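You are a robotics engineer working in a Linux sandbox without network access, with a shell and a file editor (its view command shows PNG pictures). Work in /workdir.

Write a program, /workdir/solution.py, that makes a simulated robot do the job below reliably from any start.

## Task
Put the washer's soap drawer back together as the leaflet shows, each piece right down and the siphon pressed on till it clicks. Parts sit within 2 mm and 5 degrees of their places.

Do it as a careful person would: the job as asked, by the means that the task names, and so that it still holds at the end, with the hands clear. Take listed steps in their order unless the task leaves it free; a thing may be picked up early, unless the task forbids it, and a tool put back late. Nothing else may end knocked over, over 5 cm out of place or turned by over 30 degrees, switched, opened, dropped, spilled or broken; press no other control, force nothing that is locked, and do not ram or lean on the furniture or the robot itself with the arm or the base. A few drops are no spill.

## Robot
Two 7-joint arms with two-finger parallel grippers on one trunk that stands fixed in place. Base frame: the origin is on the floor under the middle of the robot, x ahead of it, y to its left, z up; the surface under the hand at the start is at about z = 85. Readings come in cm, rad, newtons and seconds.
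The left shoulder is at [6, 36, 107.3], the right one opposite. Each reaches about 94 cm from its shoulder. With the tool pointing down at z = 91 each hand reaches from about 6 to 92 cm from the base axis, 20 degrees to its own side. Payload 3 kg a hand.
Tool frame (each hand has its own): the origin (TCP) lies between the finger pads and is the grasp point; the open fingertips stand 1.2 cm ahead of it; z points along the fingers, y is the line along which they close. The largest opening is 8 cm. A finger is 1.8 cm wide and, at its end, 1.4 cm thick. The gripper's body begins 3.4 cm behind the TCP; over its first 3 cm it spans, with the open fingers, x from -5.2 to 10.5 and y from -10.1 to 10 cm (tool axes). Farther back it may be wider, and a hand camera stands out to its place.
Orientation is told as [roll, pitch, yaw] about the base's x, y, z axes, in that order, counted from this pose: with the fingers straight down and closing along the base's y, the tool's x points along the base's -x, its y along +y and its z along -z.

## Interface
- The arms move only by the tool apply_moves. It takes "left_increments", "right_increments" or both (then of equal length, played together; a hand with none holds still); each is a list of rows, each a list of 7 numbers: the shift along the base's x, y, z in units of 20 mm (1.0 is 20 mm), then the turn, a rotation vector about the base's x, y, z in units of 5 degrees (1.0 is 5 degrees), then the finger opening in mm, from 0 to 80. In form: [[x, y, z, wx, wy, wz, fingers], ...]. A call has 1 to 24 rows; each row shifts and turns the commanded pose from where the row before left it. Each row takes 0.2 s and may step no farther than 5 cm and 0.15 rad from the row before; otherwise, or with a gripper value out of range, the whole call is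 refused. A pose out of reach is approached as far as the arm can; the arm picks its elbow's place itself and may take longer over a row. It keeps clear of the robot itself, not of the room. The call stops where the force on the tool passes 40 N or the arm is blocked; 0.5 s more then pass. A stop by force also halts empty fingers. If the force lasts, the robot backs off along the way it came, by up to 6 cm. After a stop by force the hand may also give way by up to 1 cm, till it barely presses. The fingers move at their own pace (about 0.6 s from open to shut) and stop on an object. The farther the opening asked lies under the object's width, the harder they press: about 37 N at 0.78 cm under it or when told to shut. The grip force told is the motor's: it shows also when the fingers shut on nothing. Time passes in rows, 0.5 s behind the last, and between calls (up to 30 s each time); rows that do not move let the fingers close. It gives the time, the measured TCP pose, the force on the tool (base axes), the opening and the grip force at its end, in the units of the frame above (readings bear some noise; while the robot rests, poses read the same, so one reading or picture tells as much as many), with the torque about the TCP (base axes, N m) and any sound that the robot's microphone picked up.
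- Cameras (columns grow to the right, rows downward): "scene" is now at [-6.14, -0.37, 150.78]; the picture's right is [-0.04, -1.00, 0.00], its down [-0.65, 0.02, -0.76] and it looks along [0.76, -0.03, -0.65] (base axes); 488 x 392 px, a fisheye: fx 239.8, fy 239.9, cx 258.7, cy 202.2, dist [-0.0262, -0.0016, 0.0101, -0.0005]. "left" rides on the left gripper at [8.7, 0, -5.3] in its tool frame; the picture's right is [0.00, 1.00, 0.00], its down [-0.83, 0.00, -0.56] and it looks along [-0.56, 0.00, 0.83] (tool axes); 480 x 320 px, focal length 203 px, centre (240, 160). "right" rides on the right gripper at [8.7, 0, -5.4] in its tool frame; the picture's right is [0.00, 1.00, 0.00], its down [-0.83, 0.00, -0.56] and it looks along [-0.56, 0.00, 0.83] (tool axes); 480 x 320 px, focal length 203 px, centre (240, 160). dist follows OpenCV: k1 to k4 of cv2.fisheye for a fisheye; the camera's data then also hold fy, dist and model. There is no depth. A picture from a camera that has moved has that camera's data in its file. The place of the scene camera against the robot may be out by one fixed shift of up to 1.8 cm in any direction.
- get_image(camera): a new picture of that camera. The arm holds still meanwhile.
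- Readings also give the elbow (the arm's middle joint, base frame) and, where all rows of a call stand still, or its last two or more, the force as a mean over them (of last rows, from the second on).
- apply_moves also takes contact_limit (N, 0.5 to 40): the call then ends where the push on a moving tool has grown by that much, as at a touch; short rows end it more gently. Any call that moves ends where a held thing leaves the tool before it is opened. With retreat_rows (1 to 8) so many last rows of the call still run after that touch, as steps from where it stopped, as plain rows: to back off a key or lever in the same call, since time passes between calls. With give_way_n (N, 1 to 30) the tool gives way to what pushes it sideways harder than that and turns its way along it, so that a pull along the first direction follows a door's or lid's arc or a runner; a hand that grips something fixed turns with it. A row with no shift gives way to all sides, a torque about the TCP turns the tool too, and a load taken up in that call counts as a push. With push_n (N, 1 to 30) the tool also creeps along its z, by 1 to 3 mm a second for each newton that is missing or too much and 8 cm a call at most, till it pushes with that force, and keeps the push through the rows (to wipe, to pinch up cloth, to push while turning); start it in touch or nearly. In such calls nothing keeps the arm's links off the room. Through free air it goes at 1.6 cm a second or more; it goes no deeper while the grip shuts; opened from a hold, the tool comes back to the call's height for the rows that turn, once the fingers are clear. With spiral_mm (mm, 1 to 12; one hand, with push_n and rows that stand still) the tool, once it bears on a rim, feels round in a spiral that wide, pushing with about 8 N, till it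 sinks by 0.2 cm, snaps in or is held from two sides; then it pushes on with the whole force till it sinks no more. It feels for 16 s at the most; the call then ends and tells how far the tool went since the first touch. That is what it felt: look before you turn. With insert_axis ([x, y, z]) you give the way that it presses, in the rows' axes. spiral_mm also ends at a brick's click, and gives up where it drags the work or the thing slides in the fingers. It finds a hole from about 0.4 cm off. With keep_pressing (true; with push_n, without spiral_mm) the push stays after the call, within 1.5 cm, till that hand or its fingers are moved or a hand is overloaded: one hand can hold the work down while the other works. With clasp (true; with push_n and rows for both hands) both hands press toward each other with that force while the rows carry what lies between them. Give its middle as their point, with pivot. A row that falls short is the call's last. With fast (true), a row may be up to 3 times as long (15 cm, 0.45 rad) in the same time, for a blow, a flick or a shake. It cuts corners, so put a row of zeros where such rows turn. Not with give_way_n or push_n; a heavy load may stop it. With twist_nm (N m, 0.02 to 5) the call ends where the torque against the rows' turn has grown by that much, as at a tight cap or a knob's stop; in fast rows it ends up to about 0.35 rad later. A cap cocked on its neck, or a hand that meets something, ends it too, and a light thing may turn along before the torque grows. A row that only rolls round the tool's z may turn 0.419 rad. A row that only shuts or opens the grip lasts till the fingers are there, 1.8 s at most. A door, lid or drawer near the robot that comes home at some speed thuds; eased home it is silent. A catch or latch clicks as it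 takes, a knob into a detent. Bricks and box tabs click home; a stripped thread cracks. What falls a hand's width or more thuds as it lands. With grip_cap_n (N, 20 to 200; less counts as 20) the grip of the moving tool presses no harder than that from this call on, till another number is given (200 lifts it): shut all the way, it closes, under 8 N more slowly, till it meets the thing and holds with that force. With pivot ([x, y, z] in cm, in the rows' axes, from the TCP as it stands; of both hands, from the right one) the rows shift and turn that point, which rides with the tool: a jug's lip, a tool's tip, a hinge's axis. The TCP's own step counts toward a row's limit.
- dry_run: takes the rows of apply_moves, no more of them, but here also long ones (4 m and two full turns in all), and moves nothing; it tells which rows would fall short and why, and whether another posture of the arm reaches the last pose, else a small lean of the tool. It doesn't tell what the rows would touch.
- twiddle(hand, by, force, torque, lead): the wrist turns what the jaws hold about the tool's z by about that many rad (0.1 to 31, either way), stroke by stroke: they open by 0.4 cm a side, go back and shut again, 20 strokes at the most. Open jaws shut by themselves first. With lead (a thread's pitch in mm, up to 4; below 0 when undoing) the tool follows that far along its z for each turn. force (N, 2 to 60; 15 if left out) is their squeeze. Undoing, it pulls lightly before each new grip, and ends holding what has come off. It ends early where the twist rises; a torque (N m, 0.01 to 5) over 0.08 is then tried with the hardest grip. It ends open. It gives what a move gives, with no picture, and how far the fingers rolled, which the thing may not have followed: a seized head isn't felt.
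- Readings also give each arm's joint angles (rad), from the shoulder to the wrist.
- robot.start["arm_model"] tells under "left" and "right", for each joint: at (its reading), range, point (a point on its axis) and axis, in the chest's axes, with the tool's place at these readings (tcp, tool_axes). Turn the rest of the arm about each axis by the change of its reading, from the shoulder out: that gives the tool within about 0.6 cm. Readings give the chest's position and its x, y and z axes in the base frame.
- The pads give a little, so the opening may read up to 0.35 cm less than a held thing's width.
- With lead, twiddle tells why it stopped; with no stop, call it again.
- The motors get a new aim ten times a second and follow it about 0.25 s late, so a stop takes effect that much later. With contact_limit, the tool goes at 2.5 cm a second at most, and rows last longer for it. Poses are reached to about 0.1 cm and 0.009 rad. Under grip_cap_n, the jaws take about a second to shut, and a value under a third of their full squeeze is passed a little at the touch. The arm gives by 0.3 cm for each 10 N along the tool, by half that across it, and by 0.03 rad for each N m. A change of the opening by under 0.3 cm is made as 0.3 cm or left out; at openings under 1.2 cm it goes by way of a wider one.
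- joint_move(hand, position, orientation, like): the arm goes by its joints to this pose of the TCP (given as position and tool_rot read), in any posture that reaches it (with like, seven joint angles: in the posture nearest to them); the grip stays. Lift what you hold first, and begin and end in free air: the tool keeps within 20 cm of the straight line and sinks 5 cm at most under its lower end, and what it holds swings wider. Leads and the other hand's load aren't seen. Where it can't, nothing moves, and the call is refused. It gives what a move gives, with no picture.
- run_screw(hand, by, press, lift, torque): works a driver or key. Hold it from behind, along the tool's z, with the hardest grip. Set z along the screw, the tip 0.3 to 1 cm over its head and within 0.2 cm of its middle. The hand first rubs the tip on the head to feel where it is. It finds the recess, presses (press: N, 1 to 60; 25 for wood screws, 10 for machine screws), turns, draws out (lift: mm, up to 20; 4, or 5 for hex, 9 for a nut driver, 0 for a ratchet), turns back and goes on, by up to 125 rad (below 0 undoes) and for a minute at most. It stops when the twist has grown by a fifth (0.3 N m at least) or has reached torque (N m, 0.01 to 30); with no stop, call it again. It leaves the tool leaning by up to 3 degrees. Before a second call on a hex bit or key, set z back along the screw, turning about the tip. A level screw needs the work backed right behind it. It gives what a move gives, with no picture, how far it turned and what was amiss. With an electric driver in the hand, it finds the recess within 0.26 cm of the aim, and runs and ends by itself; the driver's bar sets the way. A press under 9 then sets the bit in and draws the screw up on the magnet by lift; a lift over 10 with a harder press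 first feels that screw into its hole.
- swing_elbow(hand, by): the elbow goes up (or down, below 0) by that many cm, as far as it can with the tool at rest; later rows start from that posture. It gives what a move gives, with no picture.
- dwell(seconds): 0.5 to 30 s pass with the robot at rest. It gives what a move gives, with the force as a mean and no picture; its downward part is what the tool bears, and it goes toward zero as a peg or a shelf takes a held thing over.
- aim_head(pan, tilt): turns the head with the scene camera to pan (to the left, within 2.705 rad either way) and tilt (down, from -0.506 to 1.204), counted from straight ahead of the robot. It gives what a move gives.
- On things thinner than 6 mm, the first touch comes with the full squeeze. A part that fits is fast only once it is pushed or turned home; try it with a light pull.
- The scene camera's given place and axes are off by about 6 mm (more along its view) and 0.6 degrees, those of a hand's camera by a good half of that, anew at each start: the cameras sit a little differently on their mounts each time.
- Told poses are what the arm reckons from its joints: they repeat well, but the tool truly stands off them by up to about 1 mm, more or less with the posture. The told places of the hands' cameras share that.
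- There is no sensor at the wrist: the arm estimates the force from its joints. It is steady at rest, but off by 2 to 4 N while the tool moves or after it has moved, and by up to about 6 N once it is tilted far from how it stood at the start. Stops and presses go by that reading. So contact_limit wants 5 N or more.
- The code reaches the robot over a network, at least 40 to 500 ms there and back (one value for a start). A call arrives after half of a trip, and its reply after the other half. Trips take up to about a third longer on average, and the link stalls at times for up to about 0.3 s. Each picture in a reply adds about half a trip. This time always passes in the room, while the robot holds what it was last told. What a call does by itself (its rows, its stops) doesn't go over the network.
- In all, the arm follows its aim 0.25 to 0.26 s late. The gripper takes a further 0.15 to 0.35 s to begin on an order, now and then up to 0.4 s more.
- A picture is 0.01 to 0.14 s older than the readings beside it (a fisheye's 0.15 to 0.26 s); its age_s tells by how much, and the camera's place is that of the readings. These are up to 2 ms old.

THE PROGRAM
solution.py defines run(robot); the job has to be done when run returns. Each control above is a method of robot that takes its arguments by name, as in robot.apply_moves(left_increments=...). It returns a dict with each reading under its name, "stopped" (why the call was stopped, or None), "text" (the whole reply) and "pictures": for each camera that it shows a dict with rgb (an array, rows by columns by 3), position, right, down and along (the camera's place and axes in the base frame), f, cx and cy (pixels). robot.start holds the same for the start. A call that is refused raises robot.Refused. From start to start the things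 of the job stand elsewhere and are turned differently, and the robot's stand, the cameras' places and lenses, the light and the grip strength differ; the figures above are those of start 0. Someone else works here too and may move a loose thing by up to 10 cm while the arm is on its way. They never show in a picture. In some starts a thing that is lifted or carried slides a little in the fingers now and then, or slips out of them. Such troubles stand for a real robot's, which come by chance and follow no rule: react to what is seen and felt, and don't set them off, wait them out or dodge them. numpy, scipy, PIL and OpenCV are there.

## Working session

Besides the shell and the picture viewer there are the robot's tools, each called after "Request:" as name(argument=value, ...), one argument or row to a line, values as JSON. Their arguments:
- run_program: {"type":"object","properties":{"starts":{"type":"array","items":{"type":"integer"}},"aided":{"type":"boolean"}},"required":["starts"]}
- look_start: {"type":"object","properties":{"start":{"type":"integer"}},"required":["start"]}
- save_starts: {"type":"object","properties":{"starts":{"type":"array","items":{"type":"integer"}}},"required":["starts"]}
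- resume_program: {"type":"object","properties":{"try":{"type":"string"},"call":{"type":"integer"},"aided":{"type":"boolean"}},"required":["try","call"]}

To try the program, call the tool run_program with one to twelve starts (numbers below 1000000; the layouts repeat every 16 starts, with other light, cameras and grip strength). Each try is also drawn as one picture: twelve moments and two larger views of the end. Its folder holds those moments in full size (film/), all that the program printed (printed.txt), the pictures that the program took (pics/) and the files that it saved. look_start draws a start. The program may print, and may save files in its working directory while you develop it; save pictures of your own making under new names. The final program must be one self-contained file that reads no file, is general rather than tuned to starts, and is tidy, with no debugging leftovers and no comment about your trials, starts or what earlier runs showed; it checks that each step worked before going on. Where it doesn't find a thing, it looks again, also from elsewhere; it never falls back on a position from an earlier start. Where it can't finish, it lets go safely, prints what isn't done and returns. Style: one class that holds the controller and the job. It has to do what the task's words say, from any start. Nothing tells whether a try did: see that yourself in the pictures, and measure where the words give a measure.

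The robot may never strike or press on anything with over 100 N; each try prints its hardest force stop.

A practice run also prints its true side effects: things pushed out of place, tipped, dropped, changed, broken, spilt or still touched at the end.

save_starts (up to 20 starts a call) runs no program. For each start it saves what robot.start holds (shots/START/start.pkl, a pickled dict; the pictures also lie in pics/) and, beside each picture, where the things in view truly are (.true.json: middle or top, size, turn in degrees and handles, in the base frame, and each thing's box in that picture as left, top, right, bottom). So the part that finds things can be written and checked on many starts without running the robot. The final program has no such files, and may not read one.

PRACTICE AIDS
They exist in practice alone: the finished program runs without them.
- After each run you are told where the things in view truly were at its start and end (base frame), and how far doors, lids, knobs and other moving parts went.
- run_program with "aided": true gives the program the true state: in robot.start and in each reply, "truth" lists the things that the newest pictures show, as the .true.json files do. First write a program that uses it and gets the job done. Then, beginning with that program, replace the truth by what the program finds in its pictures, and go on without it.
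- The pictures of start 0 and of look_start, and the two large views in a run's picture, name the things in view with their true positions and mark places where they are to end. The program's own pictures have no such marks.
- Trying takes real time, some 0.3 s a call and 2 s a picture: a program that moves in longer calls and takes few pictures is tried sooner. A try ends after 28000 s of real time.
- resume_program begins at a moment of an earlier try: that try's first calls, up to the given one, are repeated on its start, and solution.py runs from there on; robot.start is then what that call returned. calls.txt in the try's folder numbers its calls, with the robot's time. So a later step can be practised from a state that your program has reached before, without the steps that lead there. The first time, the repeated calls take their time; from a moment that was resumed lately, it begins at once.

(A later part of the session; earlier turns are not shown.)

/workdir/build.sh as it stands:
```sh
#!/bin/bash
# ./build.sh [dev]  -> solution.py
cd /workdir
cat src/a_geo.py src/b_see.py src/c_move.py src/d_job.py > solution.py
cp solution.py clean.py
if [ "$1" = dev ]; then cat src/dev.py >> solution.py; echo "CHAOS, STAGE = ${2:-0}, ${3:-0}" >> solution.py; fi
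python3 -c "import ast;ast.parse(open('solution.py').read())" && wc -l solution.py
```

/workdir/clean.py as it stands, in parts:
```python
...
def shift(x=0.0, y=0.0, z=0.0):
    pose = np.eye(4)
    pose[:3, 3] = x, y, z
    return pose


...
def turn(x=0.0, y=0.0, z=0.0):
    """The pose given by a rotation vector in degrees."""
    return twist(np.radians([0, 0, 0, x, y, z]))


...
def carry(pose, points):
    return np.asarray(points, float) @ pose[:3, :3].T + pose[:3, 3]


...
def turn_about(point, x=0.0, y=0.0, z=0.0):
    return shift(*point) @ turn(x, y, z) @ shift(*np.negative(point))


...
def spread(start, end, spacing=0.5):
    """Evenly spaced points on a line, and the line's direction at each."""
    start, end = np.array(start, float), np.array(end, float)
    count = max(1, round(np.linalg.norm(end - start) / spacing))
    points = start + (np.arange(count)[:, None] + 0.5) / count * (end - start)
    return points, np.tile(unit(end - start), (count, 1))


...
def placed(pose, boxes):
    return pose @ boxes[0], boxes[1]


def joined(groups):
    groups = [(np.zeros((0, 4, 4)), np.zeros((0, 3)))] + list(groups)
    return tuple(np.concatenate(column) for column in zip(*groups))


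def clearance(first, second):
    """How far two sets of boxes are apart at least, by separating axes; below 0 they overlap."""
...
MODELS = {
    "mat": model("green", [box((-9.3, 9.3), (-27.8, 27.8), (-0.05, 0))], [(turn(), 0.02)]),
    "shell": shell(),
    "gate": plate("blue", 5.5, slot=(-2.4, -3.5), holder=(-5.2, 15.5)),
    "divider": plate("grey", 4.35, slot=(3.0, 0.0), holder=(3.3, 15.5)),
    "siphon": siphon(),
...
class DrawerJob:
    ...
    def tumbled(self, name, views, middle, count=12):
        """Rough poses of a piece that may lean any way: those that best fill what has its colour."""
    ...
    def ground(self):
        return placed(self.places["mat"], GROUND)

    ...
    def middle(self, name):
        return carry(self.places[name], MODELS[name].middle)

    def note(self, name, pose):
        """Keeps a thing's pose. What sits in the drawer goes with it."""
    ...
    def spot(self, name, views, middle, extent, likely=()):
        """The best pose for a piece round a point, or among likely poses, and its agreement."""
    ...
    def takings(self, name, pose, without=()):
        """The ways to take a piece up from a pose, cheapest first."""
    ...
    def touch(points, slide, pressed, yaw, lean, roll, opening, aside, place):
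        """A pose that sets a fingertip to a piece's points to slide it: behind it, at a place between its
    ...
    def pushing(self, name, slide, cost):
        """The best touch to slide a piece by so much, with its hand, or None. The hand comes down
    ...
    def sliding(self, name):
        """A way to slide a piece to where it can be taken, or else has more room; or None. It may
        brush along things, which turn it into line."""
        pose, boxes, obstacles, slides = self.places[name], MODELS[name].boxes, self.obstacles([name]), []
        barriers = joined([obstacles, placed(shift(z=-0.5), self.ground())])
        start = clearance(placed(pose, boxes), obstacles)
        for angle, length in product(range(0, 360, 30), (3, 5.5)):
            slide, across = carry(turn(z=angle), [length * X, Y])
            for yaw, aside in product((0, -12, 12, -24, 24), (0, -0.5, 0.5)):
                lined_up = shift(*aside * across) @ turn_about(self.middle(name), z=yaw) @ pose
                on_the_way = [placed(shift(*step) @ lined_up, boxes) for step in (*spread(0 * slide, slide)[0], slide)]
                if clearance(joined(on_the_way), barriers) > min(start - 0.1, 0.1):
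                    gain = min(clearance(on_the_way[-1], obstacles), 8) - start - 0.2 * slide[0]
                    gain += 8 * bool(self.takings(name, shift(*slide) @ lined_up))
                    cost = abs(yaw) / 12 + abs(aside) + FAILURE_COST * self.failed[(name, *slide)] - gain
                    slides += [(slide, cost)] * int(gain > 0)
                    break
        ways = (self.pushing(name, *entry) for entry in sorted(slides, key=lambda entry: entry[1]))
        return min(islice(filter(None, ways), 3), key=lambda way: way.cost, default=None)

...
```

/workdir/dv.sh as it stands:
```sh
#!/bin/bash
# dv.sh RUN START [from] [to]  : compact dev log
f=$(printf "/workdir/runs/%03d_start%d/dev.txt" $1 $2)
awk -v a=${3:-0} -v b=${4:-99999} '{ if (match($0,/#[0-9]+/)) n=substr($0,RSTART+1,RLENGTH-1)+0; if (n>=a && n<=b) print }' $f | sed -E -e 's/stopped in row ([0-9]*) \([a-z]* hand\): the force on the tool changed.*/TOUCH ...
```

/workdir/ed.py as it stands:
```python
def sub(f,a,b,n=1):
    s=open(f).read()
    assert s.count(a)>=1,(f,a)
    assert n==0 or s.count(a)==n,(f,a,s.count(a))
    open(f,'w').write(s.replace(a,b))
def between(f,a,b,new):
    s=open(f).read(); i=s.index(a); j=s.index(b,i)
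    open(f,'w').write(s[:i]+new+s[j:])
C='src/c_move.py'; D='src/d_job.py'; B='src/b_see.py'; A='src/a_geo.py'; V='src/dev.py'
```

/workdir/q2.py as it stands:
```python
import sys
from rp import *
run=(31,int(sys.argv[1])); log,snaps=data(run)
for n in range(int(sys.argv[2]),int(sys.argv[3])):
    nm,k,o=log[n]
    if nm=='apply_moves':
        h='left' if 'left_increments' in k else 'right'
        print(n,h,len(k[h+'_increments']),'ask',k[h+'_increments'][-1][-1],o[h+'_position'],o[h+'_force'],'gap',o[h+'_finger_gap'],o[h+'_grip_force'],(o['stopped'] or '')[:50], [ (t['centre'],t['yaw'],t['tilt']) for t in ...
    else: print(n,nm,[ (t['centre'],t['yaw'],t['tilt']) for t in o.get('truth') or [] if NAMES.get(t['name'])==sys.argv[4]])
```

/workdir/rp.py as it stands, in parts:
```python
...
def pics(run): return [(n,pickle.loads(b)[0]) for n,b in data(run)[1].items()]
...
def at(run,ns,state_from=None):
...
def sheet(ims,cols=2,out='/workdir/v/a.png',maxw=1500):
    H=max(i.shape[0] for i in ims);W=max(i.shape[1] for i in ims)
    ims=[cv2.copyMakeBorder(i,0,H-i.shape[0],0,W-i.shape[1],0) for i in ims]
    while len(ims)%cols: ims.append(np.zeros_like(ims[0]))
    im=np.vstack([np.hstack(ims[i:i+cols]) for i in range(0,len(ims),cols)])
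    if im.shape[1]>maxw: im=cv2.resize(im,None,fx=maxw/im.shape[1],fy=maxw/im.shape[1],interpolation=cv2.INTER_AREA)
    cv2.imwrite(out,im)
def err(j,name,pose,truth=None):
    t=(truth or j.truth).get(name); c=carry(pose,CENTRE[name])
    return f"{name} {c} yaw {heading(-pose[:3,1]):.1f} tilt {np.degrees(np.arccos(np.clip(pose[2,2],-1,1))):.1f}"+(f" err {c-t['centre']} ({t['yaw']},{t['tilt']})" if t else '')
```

```bash
cd /workdir && cat src/c_move.py
```

```text
    # ------------------------------------------------------------------------ arms

    def tool(self, hand):
        pose = shift(*self.state[f"{hand}_position"])
        pose[:3, :3] = Rotation.from_euler("xyz", self.state[f"{hand}_tool_rot"]).as_matrix()
        return pose @ DOWN

    def gap(self, hand):
        return self.state[f"{hand}_finger_gap"]

    def load(self, hand):
        return self.held if self.held and self.held.hand == hand else None

    def easy_yaw(self, hand, pose):
        """The tool's yaw with the wrist's last joint in the middle of its range."""
        return heading(pose[:3, 3] - self.shoulder[hand]) - 45 * SIDES[hand]

    def posture(self, hand, pose):
        """A tool pose as its position, its lean, and a yaw that does not pass the wrist's stop."""
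        axis = np.cross(pose[:3, 2], Z)
        lean = unit(axis) * np.degrees(np.arctan2(np.linalg.norm(axis), -pose[2, 2]))
        yaw, easy = heading(-(turn(*-lean) @ pose)[:3, 0]), self.easy_yaw(hand, pose)
        return np.r_[pose[:3, 3], lean[:2], easy + wrapped(yaw - easy)]

    def wrist(self, hand, pose):
        flange = carry(pose, -20.7 * Z)
        inward = self.shoulder[hand] - flange
        return flange + 8.8 * unit(inward - (inward @ pose[:3, 2]) * pose[:3, 2])

    def strain(self, hand, pose, reserve=1.0):
        """How awkward a pose is for the arm; infinite if it is out of reach. Plans keep a reserve."""
        stretch = np.linalg.norm(self.wrist(hand, pose) - self.shoulder[hand])
        if not 22 + 3 * reserve < stretch < 71.4 - reserve or pose[2, 2] > 0.4 - 0.2 * reserve:
            return np.inf
        wound = abs(self.posture(hand, pose)[5] - self.easy_yaw(hand, pose))
        if wound > 178 - 16 * reserve:
            return np.inf
        return (1.5 * ramp(stretch, 66, 70.5) + ramp(stretch, 42, 30) + 2 * ramp(wound, 90, 165)
                + 3 * (1 + pose[2, 2]))

    @staticmethod
    def body(pose, gap, load=None):
        """The boxes of a hand and of what it carries."""
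        carried = [placed(pose @ inverse(load.grasp.pose), MODELS[load.name].boxes)] if load else []
        return joined([hand_boxes(pose, gap)] + carried)

    def forearm(self, hand, pose):
        wrist = self.wrist(hand, pose)
        back = unit(self.shoulder[hand] + 25 * Z - wrist)
        return axes(unit(np.cross(Z, back)), back, wrist + 13 * back)[None], np.array([[5.5, 5.5, 19]])

    def arm(self, hand, pose):
        """The boxes of a hand as it is now, and of its forearm, at a pose."""
        return joined([self.body(pose, self.gap(hand), self.load(hand)), self.forearm(hand, pose)])

    def ground(self):
        return placed(self.places["mat"], GROUND)

    def obstacles(self, without=()):
        return joined([self.beside_board(LEAFLET), self.beside_board(KEEP_OUT),
                       placed(self.places["mat"], HOLDERS), self.things(without)])

    def all_round(self, hand):
        """All that a moving hand has to keep clear of."""
        load, other = self.load(hand), OTHER[hand]
        return joined([self.obstacles([load.name] if load else []), self.ground(),
                       self.arm(other, self.tool(other))])

    def height(self, pose, gap, load=None):
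        """How high the lowest part of a hand or its load is over the mat."""
        frames, halves = self.body(pose, gap, load)
        return (frames[:, 2, 3] - (abs(frames[:, 2, :3]) * halves).sum(1)).min() - self.places["mat"][2, 3]

    def lifted(self, pose, gap, load=None, height=PASSING_HEIGHT):
        """The pose raised, if need be, to a height: as a rule one that passes over anything on the board."""
        return shift(z=max(height - self.height(pose, gap, load), 0)) @ pose

    def between(self, hand, start, end, step, eased=False):
        """Poses that lead from start to end, about step cm or 2 * step degrees apart."""
        start, end = self.posture(hand, start), self.posture(hand, end)
        change = end - start
        length = max(np.linalg.norm(change[:3]), (np.linalg.norm(change[3:5]) + abs(change[5])) / 1.7)
        count = int(length / step) + 1 + eased
        shares = np.arange(1, count + 1) / count
        if eased:
            shares = shares ** 2 * (3 - 2 * shares)
        return [shift(*six[:3]) @ turn(*six[3:5]) @ turn(z=six[5]) @ DOWN
                for six in start + shares[:, None] * change]

    def rows(self, hand, poses):
        steps = zip([self.aim[hand]] + poses, poses)
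        return {f"{hand}_increments": [
            [*((end - start)[:3, 3] / 2).tolist(),
             *(np.degrees(rotation_vector(end @ inverse(start))) / 5).tolist(), 10.0 * self.opening[hand]]
            for start, end in steps]}

    def play(self, hand, poses, **options):
        """Leads a hand through poses, and returns why it stopped early, if it did."""
        for first in range(0, len(poses), 24):
            part = poses[first:first + 24]
            self.state = self.robot.apply_moves(**self.rows(hand, part), **options)
            self.clicked |= bool(self.held) and self.held.name == "siphon" and "snap" in self.state["text"]
            stopped = self.state["stopped"] or ("out of reach" if "out of reach" in self.state["text"] else None)
            lag = inverse(part[-1]) @ self.tool(hand)
            share = 1.0 if stopped else 0.0 if "contact_limit" in options else 0.2
            self.aim[hand] = part[-1] @ twist(share * np.r_[lag[:3, 3], rotation_vector(lag)])
            self.check_hold()
            if stopped:
                return stopped
        return None

    def check_hold(self):
        """Follows the piece in the hand. When it has gone, the fingers part, so that it is not left caught."""
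        if self.held:
            name, hand, grasp = self.held.name, self.held.hand, self.held.grasp
            self.places[name] = self.tool(hand) @ inverse(grasp.pose)
            if self.gap(hand) < 0.4 * grasp.width or f"({hand} hand): the held thing left" in self.state["text"]:
                self.held = None
                self.lose(name)
                self.set_fingers(hand, min(self.gap(hand) + NEARLY_SHUT, WIDE_OPEN))
                raise RuntimeError(f"the {name} has slipped out of the fingers")

    def lose(self, name):
        self.last_seen[name] = carry(self.places.pop(name), MODELS[name].middle)

    def move(self, hand, goal, step=3.0):
        """A straight move through free air."""
        stopped = self.play(hand, self.between(hand, self.aim[hand], goal, step, eased=True))
        if stopped:
            raise RuntimeError(f"the {hand} hand was stopped: {stopped}")

    def feel(self, hand, goal, step=0.4, limit=8):
        """A slow straight move that ends at a touch; returns whether there was one."""
        return bool(self.play(hand, self.between(hand, self.aim[hand], goal, step), contact_limit=limit))

    def set_fingers(self, hand, opening):
        if opening != self.opening[hand]:
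            self.opening[hand] = opening
            self.play(hand, [self.aim[hand]] * 4)

    def in_reach(self, hand, poses):
        poses = poses[::-1][::len(poses) // 24 + 1][::-1]
        return "fall short" not in self.robot.dry_run(**self.rows(hand, poses))["text"]

    def detours(self, hand, goal):
        """The corners of ways to a goal, up, over and down: the shortest first, but a load is kept
        low, and from over the open shell, out of which it could hardly be picked."""
        start, gap, load, ways = self.aim[hand], self.gap(hand), self.load(hand), {}
        levels = [(height, 0) for height in CARRYING_HEIGHTS if load] + [(PASSING_HEIGHT, rise) for rise in (0, 4, 9)]
        for back, side, (height, rise) in product((0, 7, 10, 14, 22), (0, -7, 7) if load else (0,), levels):
            first, last = (self.lifted(pose, gap, load, height) for pose in (start, goal))
            beside, lane = shift(y=side) @ last, max(first[0, 3], last[0, 3]) - back
            drawn = [shift(min(lane - pose[0, 3], 0), 0, rise) @ pose for pose in (first, beside)]
            corners = [start]
            for corner in (first, *drawn, beside, last, goal):
                if not np.allclose(corner, corners[-1], atol=1e-3):
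                    corners.append(corner)
            cost = 0.0
            for leg in zip(corners, corners[1:]):
                track = spread(*(corner[:3, 3] for corner in leg), 1.0)[0]
                cost += 3 + len(track)
                if load:
                    cost += 0.12 * len(track) * sum(self.height(corner, gap, load) for corner in leg)
                    cost += 10 * (abs(carry(inverse(self.places["shell"]), track)[:, :2]) < (8, 13)).all(1).sum()
            ways[np.round(corners, 2).tobytes()] = cost, corners
        return [corners for _, corners in sorted(ways.values(), key=lambda way: way[0])]

    def paths(self, hand, goal):
        """Those ways to a goal that are within reach and clear of things, the roomy ones first."""
        others, narrow = self.all_round(hand), []
        leeway = MODELS[self.held.name].leeway if self.load(hand) else 2.0
        ends = [(pose[:3, 3], clearance(self.arm(hand, pose), others)) for pose in (self.aim[hand], goal)]
        for corners in self.detours(hand, goal) if ends[1][1] > -0.1 else ():
            poses = [pose for leg in zip(corners, corners[1:]) for pose in self.between(hand, *leg, 2.5)]
            if any(self.strain(hand, pose, reserve=0) == np.inf for pose in poses):
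                continue
            shortfall = 0.0
            for pose in poses:
                wanted = min(leeway, *(0.8 * room + 0.15 * np.linalg.norm(pose[:3, 3] - end) for end, room in ends))
                room = clearance(self.arm(hand, pose), others)
                too_narrow = room < min(0.5, ends[0][1] - 0.35, ends[1][1] - 0.35)
                shortfall = np.inf if too_narrow else max(shortfall, wanted - room)
                if too_narrow:
                    break
            if shortfall == 0:
                yield corners[1:], poses
            elif shortfall < np.inf:
                narrow.append((shortfall, corners[1:], poses))
        yield from (entry[1:] for entry in sorted(narrow, key=lambda entry: entry[0]))

    def travel(self, hand, goal):
        """Takes a hand to a pose by a free path; returns whether there was one."""
        for corners, poses in islice(self.paths(hand, goal), 3):
            if not poses or self.in_reach(hand, poses):
                for corner in corners:
                    self.move(hand, corner, 2.2 if self.load(hand) else 3.0)
                return True
        return False

    def go(self, hand, goal):
        if not self.travel(hand, goal):
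            raise RuntimeError(f"the {hand} hand has no free way")

    def park(self, hand):
        """Takes an empty hand out of the way."""
        x, y, z = self.places["mat"][:3, 3]
        goal = shift(min(x - 20, 48), y + 42 * SIDES[hand], z + 20) @ DOWN
        if np.linalg.norm(self.posture(hand, goal) - self.posture(hand, self.aim[hand])) > 4:
            self.go(hand, goal)

    def untwist(self, hand):
        """Brings an arm whose shoulder has wound up back to its first posture, high over the free table."""
        x, y, z = self.places["mat"][:3, 3]
        goal = shift(min(x - 18, 52), y + 36 * SIDES[hand], z + 26) @ DOWN
        self.failed[hand, "untwist"] += 1
        if not self.load(OTHER[hand]) or np.linalg.norm((self.tool(OTHER[hand]) - goal)[:3, 3]) < 32:
            self.park(OTHER[hand])
        self.go(hand, goal)
        self.state = self.robot.joint_move(hand=hand, position=goal[:3, 3].tolist(), orientation=[0, 0, 0],
                                           like=self.robot.start[f"{hand}_joint angles"])
        self.aim[hand] = self.tool(hand)
        self.failed[hand, "untwist"] = 0
        self.check_hold()

    # ------------------------------------------------------------------------ looking

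    def look(self, hand, points, distances, merit, room=3.0):
        """Takes a picture of points from the free viewpoint that has the most merit, if there is one.

        merit: a function of the direction and the distance of a view."""
        target, other, options = np.mean(points, axis=0), OTHER[hand], []
        for yaw, lean, distance in product(range(0, 360, 30), (25, 10, -5, -20, -35), distances):
            upright = turn(z=yaw) @ turn(y=lean) @ DOWN
            camera = upright @ self.lens[hand]
            pose = shift(*target - distance * camera[:3, 2] - camera[:3, 3]) @ upright
            effort = np.linalg.norm(self.posture(hand, pose) - self.posture(hand, self.aim[hand]))
            cost = 0.15 * self.strain(hand, pose) + effort / 1000 - merit(camera[:3, 2], distance)
            if cost < np.inf:
                options.append((cost, pose))
        others, tried = self.all_round(hand), 0
        screens = joined([hand_boxes(self.tool(other), self.gap(other)), self.beside_board(LEAFLET)])
        for _, pose in sorted(options, key=lambda option: option[0]):
            eye = (pose @ self.lens[hand])[:3, 3]
            if (self.lifted(pose, self.gap(hand))[2, 3] - pose[2, 3] < 0.01
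                    and in_the_way(screens, eye, np.array(points)).mean() < 0.35
                    and clearance(self.arm(hand, pose), others) > room):
                if self.travel(hand, pose):
                    return self.take_view(hand)
                tried += 1
                if tried > 5:
                    break
        return None

    def look_round(self, hand, target, count, distances, room=3.0):
        """Pictures of a place from directions that differ as much as they can."""
        views = []

        def merit(direction, distance):
            apart = [np.linalg.norm(direction - view.told[:3, 2]) for view in views]
            return 2 * min(apart + [0.9]) - distance / 30 - 3 * ramp(direction[2], -0.7, -0.2)

        self.park(OTHER[hand])
        self.set_fingers(hand, WIDE_OPEN)
        while len(views) < count and (view := self.look(hand, [target], distances, merit, room)):
            views.append(view)
        return views
```

```bash
cd /workdir && ./dv.sh 31 324 404 561 | grep -v "^ *#[0-9]* fit .* \(shell\|mat\)" | cut -c1-140 | head -70; python3 q2.py 324 428 437 divider | cut -c1-200
```

```text
#404 t=825 CHAOS drop divider at [3.4 13.41 10.41]
Setback: the divider has slipped out of the fingers.
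#408 t=831 SEARCH divider
 #423 fit 22x4 0.73 divider y-89.8 t41.7 e [0.21 -0.07 0.08] y-90.0 t42
 #423 fit 10x4 0.73 divider y-89.6 t41.9 e [0.21 -0.07 0.09] y-90.0 t42
#423 t=858 PICK divider left cost 13.9 open 7.0 w 6.0621778264910695 [68.81 3.69 88.93 -19.24 -16.14 -113.59] in piece [-0.09 1.39 2.36] [0.
 #429 fit 1x1 0.65 divider y-89.5 t41.9 e [0.23 0.02 0.11] y-90.0 t42
 #431 left [68.31, 3.96, 90.29] F[-2.4, 1.8, 2.3] gap 7.01 
 #432 left [68.74, 3.84, 89.25] F[-1.1, 0.8, 2.5] gap 7.01 TOUCH r6
Setback: the fingers missed the divider.
#437 t=891 SEARCH divider
 #453 fit 22x4 0.81 divider y-89.9 t41.2 e [0.26 -0.13 0.1] y-90.0 t42
 #453 fit 10x4 0.81 divider y-89.8 t41.3 e [0.26 -0.13 0.1] y-90.0 t42
#453 t=922 SLIDE divider left [-5.5 0. 0.] pressed False open 7.486090509399411 [70.07 6.29 89.02 5.45 -6.31 -142.36]
 #459 left [64.57, 6.23, 93.08] F[0.6, 0.7, 1.1] gap 7.47 
 #460 left [70.1, 6.29, 93.03] F[-2.0, 0.4, 1.6] gap 7.47 
 #461 left [70.11, 6.25, 88.97] F[-0.3, 1.1, 1.6] gap 7.47 
 #462 left [64.69, 6.33, 89.0] F[1.7, 0.0, -1.2] gap 7.47 
#479 t=993 SEARCH divider
 #493 fit 22x4 0.76 divider y148.0 t89.6 e [0.23 -0.1 0.22] y-138.0 t90
 #493 fit 10x4 0.76 divider y173.7 t89.2 e [0.24 -0.1 0.21] y-138.0 t90
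#493 t=1016 SLIDE divider left [-3. 0. 0.] pressed False open 7.993069627147401 [65.7 2.65 87.61 -14.72 0.61 -89.11]
 #498 left [62.69, 2.67, 88.42] F[0.5, 0.8, 1.9] gap 7.97 
 #499 left [65.65, 2.62, 88.44] F[-1.1, 0.3, 0.8] gap 7.97 
 #500 left [65.71, 2.65, 87.63] F[-0.2, 1.7, 2.9] gap 7.97 TOUCH r5
 #502 left [62.66, 2.69, 87.7] F[1.2, 1.1, -0.1] gap 7.97 
#519 t=1073 SEARCH divider
 #533 fit 22x4 0.82 divider y-48.1 t90.6 e [0.18 -0.11 0.17] y-129.0 t90
 #533 fit 10x4 0.82 divider y-75.0 t90.5 e [0.17 -0.12 0.16] y-129.0 t90
Setback: there is no way to take the divider.
#533 t=1095 SEARCH divider
 #547 fit 22x4 0.81 divider y53.7 t91.7 e [0.23 -0.05 0.23] y-129.0 t90
 #547 fit 10x4 0.81 divider y41.5 t91.4 e [0.23 -0.05 0.22] y-129.0 t90
Setback: there is no way to take the divider.
#547 t=1128 SEARCH divider
 #561 fit 22x4 0.83 divider y-77.8 t89.6 e [0.19 -0.07 0.17] y-129.0 t90
 #561 fit 10x4 0.82 divider y-72.2 t88.9 e [0.18 -0.07 0.16] y-129.0 t90
Giving up: there is no way to take the divider.
Not done: divider, siphon, cover, front.
cpu 261 calls 564 pictures 101
428 left 2 ask 69.6217782649107 [66.5, 4.55, 94.9] [-2.0, 0.1, 2.2] gap 7.01 0.1  [([68.7, 2.1, 88.6], -90.0, 42)]
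429 get_image [([68.7, 2.1, 88.6], -90.0, 42)]
430 left 2 ask 69.6217782649107 [66.89, 4.56, 94.03] [-0.6, -0.4, 1.0] gap 7.01 0.1  [([68.7, 2.1, 88.6], -90.0, 42)]
431 left 9 ask 69.6217782649107 [68.31, 3.96, 90.29] [-2.4, 1.8, 2.3] gap 7.01 0.0  [([68.7, 2.1, 88.6], -90.0, 42)]
432 left 6 ask 69.6217782649107 [68.74, 3.84, 89.25] [-1.1, 0.8, 2.5] gap 7.01 0.0 stopped in row 6 (left hand): the force on the too [([68.7, 2.1, 88.6], -90.0, 42)]
433 left 2 ask 69.6217782649107 [68.75, 3.84, 89.25] [-1.5, 1.2, 2.7] gap 7.01 0.1  [([68.7, 2.1, 88.6], -90.0, 42)]
434 left 4 ask 0.0 [68.75, 3.86, 89.23] [-1.1, -0.3, 1.4] gap 0.0 22.8  [([68.8, 2.1, 88.6], -90.0, 42)]
435 left 3 ask 0.0 [68.73, 3.82, 89.65] [-2.0, 0.2, -1.8] gap 0.0 22.9  [([68.8, 2.1, 88.6], -90.0, 42)]
436 left 4 ask 69.6217782649107 [68.73, 3.81, 89.65] [-2.0, 0.3, -1.7] gap 6.97 0.1  [([68.8, 2.1, 88.6], -90.0, 42)]
```

```bash
cd /workdir && cat > q3.py <<'E'
from rp import *
run=(31,324)
ps=[n for n,c in pics(run) if n>405]
print(ps)
ims=[]
for n in (423,453,493,533):
    n=max(p for p in ps if p<=n)
    j,v=at(run,[n])
    im=cv2.resize(np.ascontiguousarray(v[0].picture['rgb'][::-1,::-1,::-1]),None,fx=1.5,fy=1.5,interpolation=cv2.INTER_CUBIC)
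    cv2.putText(im,str(n),(4,14),0,.5,(0,255,255),1)
    ims.append(im)
sheet(ims)
E
python3 q3.py
```

```text
[412, 415, 418, 423, 429, 442, 445, 449, 453, 469, 472, 476, 479, 482, 486, 489, 493, 509, 512, 516, 519, 522, 526, 529, 533, 536, 539, 543, 547, 550, 554, 557, 561]
```

View /workdir/v/a.png

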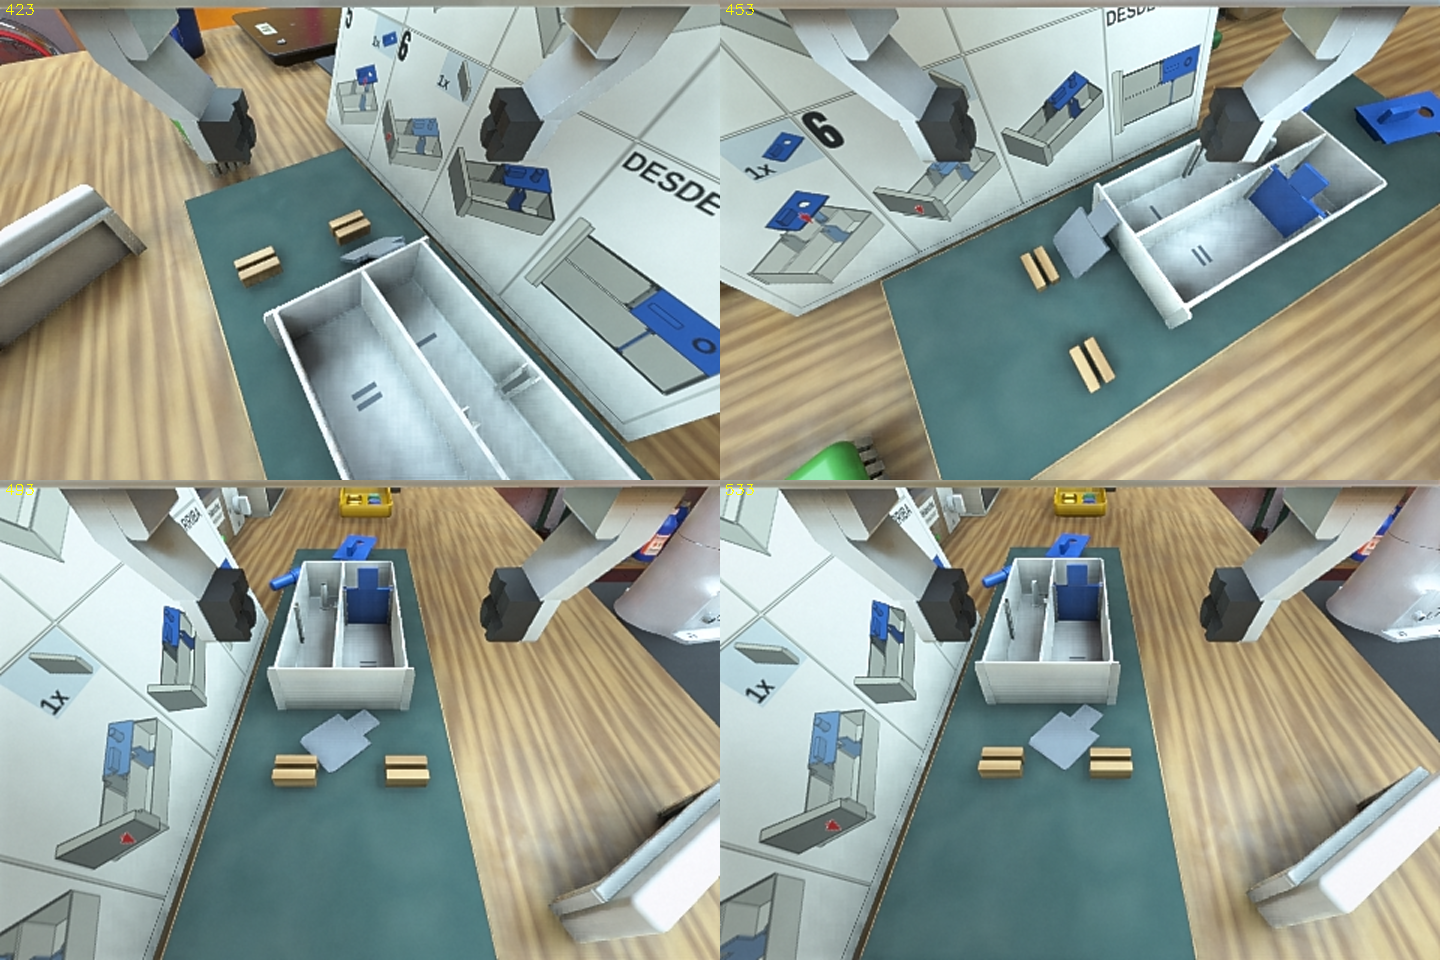

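```bash
cd /workdir && cat > q4.py <<'E'
from rp import *
import time
run=(31,324)
j,v=at(run,[522,526,529,533])
name='divider'
area=j.last_seen[name]
pose,ag=j.spot(name,v,area,(20,20),j.tumbled(name,v,area))
print(err(j,name,pose),ag)
j.note(name,pose); j.reserve=1.0
pickle.dump({k:x for k,x in vars(j).items() if k not in('robot','truth')},open('st324.pkl','wb'))
boxes,obstacles=MODELS[name].boxes,j.obstacles([name])
barriers = joined([obstacles, placed(shift(z=-0.5), j.ground())])
start = clearance(placed(pose, boxes), obstacles); print('start',start)
for angle, length in product(range(0, 360, 30), (3, 5.5)):
    slide, across = carry(turn(z=angle), [length * X, Y])
    best=(-9,)
    for yaw, aside in product((0, -12, 12, -24, 24,-40,40), (0, -0.5, 0.5)):
        lined_up = shift(*aside * across) @ turn_about(j.middle(name), z=yaw) @ pose
        on_the_way = [placed(shift(*step) @ lined_up, boxes) for step in (*spread(0 * slide, slide)[0], slide)]
        best=max(best,(round(clearance(joined(on_the_way), barriers),2),yaw,aside))
    t=time.time(); w=j.pushing(name,slide,0)
    print(angle,length,best,'push',w and round(w.cost,1),w and w.touch.pressed)
for d in (2,3,4):
    sh=j.places['shell']; j.note('shell',shift(y=-d)@sh); print(d,len(j.takings(name,pose)),clearance(placed(j.places['shell'],MODELS['shell'].boxes),j.obstacles(['shell','gate']))); j.note('shell',sh)
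E
time python3 q4.py
```

```text
divider [63.67  2.88 86.36] yaw -75.0 tilt 90.5 err [ 0.17 -0.12  0.16] (-129.0,90) 0.8159452605022841
start 0.0868450874770128
0 3 (np.float64(0.33), -40, -0.5) push 1.2 False
0 5.5 (np.float64(0.33), -40, -0.5) push 1.2 False
30 3 (np.float64(-0.44), 40, -0.5) push 2.4 False
30 5.5 (np.float64(-0.45), 24, 0.5) push 2.5 False
60 3 (np.float64(-0.42), 40, -0.5) push 5.5 True
60 5.5 (np.float64(-0.42), 40, -0.5) push 6.6 True
90 3 (np.float64(-0.28), 40, -0.5) push 5.5 True
90 5.5 (np.float64(-0.28), 40, -0.5) push 5.5 True
120 3 (np.float64(-0.45), -40, -0.5) push 4.8 False
120 5.5 (np.float64(-0.45), -40, -0.5) push 4.0 False
150 3 (np.float64(-0.46), -40, 0) push 2.5 False
150 5.5 (np.float64(-0.47), -12, -0.5) push 4.0 False
180 3 (np.float64(0.47), -40, 0.5) push 1.7 False
180 5.5 (np.float64(0.36), -40, 0.5) push 1.8 False
210 3 (np.float64(-0.1), -40, -0.5) push 5.5 True
210 5.5 (np.float64(-0.26), -12, -0.5) push 6.4 True
240 3 (np.float64(-0.26), -40, 0) push 2.9 False
240 5.5 (np.float64(-0.3), 12, -0.5) push 3.3 False
270 3 (np.float64(-0.26), 0, 0.5) push 1.7 False
270 5.5 (np.float64(-0.29), 12, 0.5) push 1.9 False
300 3 (np.float64(-0.25), 40, 0.5) push 3.6 False
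300 5.5 (np.float64(-0.27), -40, 0.5) push 3.9 False
330 3 (np.float64(-0.13), -40, 0.5) push 3.1 False
330 5.5 (np.float64(-0.24), -40, 0.5) push 6.9 True
2 0 2.0523813058859037
3 0 1.688156561000815
4 4 0.9735400958231082
real	2m48.700s
user	2m49.540s
sys	0m0.178s
```

```bash
cd /workdir && cat > p.py <<'E'
from ed import *
sub(D,"product((0, -12, 12, -24, 24), (0, -0.5, 0.5)):","product(sorted(range(-48, 49, 12), key=abs), (0, -0.5, 0.5)):")
E
PYTHONPATH=. python3 p.py && cat res.py && python3 res.py 31 324 519
```

```text
"""python3 res.py RUN START CALL [chaos]: dev build that resumes at the picture taken at CALL"""
import sys,os,pickle,base64
r,s,n=map(int,sys.argv[1:4]); d='runs/%03d_start%d'%(r,s)
os.system('./build.sh dev '+(sys.argv[4] if len(sys.argv)>4 else '0'))
snaps=pickle.load(open(d+'/snaps.pkl','rb')); log=pickle.load(open(d+'/log.pkl','rb'))
assert n in snaps,[k for k in snaps if abs(k-n)<20]
open('solution.py','a').write('RESUME = %r\n'%base64.b64encode(pickle.dumps((log[0][2],pickle.loads(snaps[n]),n))))
first=next(st for st in (pickle.loads(b)[1] for b in snaps.values()) if st.get('site') is not None)
open('solution.py','a').write('STAND = np.array(%r)\n'%first['places']['shell'].tolist())
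1913 solution.py
```

Request:
resume_program(
  try="031_start324",
  call=519,
  aided=true,
)

```text
start 324: the program ran to its end; ended at 2414 s after 648 calls; force stops 0; side effects: none; picture: runs/032_start324/film.png
truly, at the start (base frame, cm): liquid gate middle [60.3, 6.5, 89.4], turned -90.0 degrees; drawer divider middle [68.8, 6.5, 89.4], turned -90.0 degrees; softener cover middle [64.8, -35.1, 87.3], turned -104.0 degrees; drawer front middle [54.7, 10.0, 89.4], turned -86.0 degrees; softener siphon middle [73.6, -24.4, 87.0], turned 134.0 degrees; button blank middle [61.0, -58.0, 85.9], turned -90.0 degrees; laundry brush middle [61.0, 28.0, 87.1], turned -80.0 degrees; belt buckle middle [65.5, -59.0, 85.7], turned -90.0 degrees; leaflet middle [81.7, 5.0, 99.7], turned -90.0 degrees; button blank middle [61.0, -62.0, 85.9], turned -90.0 degrees; button press lever middle [89.3, -25.1, 114.2], turned to -0.0 degrees (shut 0.0, open 45.0); button tray middle [63.0, -62.0, 86.2], turned -90.0 degrees; soap drawer shell middle [65.5, -10.2, 88.6], turned -90.0 degrees; button blank middle [61.0, -66.0, 85.9], turned -90.0 degrees; belt buckle middle [65.5, -65.0, 85.7], turned -90.0 degrees; drawer kit board middle [65.5, -9.0, 86.2], turned -90.0 degrees
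truly, at the end (base frame, cm): liquid gate middle [62.7, -13.9, 89.8], turned 91.0 degrees; drawer divider middle [68.0, -10.2, 89.8], turned 91.0 degrees; softener cover middle [68.1, -15.5, 91.7], turned -89.0 degrees; drawer front middle [64.8, 0.2, 89.8], turned -89.0 degrees; softener siphon middle [68.1, -17.4, 90.1], turned 173.0 degrees; laundry brush middle [61.0, 28.0, 87.1], turned -80.0 degrees; button blank middle [61.0, -58.0, 85.9], turned -90.0 degrees; button blank middle [61.0, -62.0, 85.9], turned -90.0 degrees; laundry soap bar middle [61.0, 45.0, 86.7], turned -75.0 degrees; button tray middle [63.0, -62.0, 86.2], turned -90.0 degrees; button blank middle [61.0, -66.0, 85.9], turned -90.0 degrees; belt buckle middle [65.5, -59.0, 85.7], turned -90.0 degrees; belt buckle middle [65.5, -65.0, 85.7], turned -90.0 degrees; ink pad middle [61.5, -78.0, 85.8], turned -90.0 degrees; plastic jug middle [63.0, 60.9, 91.3], turned 90.0 degrees; ultrasonic timer middle [85.7, -46.5, 89.6], turned to 0.0 degrees (shut 0.0, open 270.0)
truly, parts that move: button press lever turns from 0 (shut) to 45 (open) degrees: -0 at the start, -0 to -0 on the way, -0 at the end; ultrasonic timer turns from 0 (shut) to 270 (open) degrees: 0 at the start, 0 to 0 on the way, 0 at the end; laundry scale tare button slides from 0 (shut) to 2 (open) mm: -0 at the start, -0 to -0 on the way, -0 at the end; print key slides from 0 (shut) to 3 (open) mm: -0 at the start, -0 to -0 on the way, -0 at the end; press ram slides from 0 (shut) to 52 (open) mm: -0 at the start, -0 to -0 on the way, -0 at the end; sealer arm turns from -28 (shut) to 0 (open) degrees: -28 at the start, -28 to -28 on the way, -28 at the end
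[747] Setback: the fingers missed the divider.
[1167] The drawer is back together.
[1167] cpu 306 calls 1167 pictures 113
```

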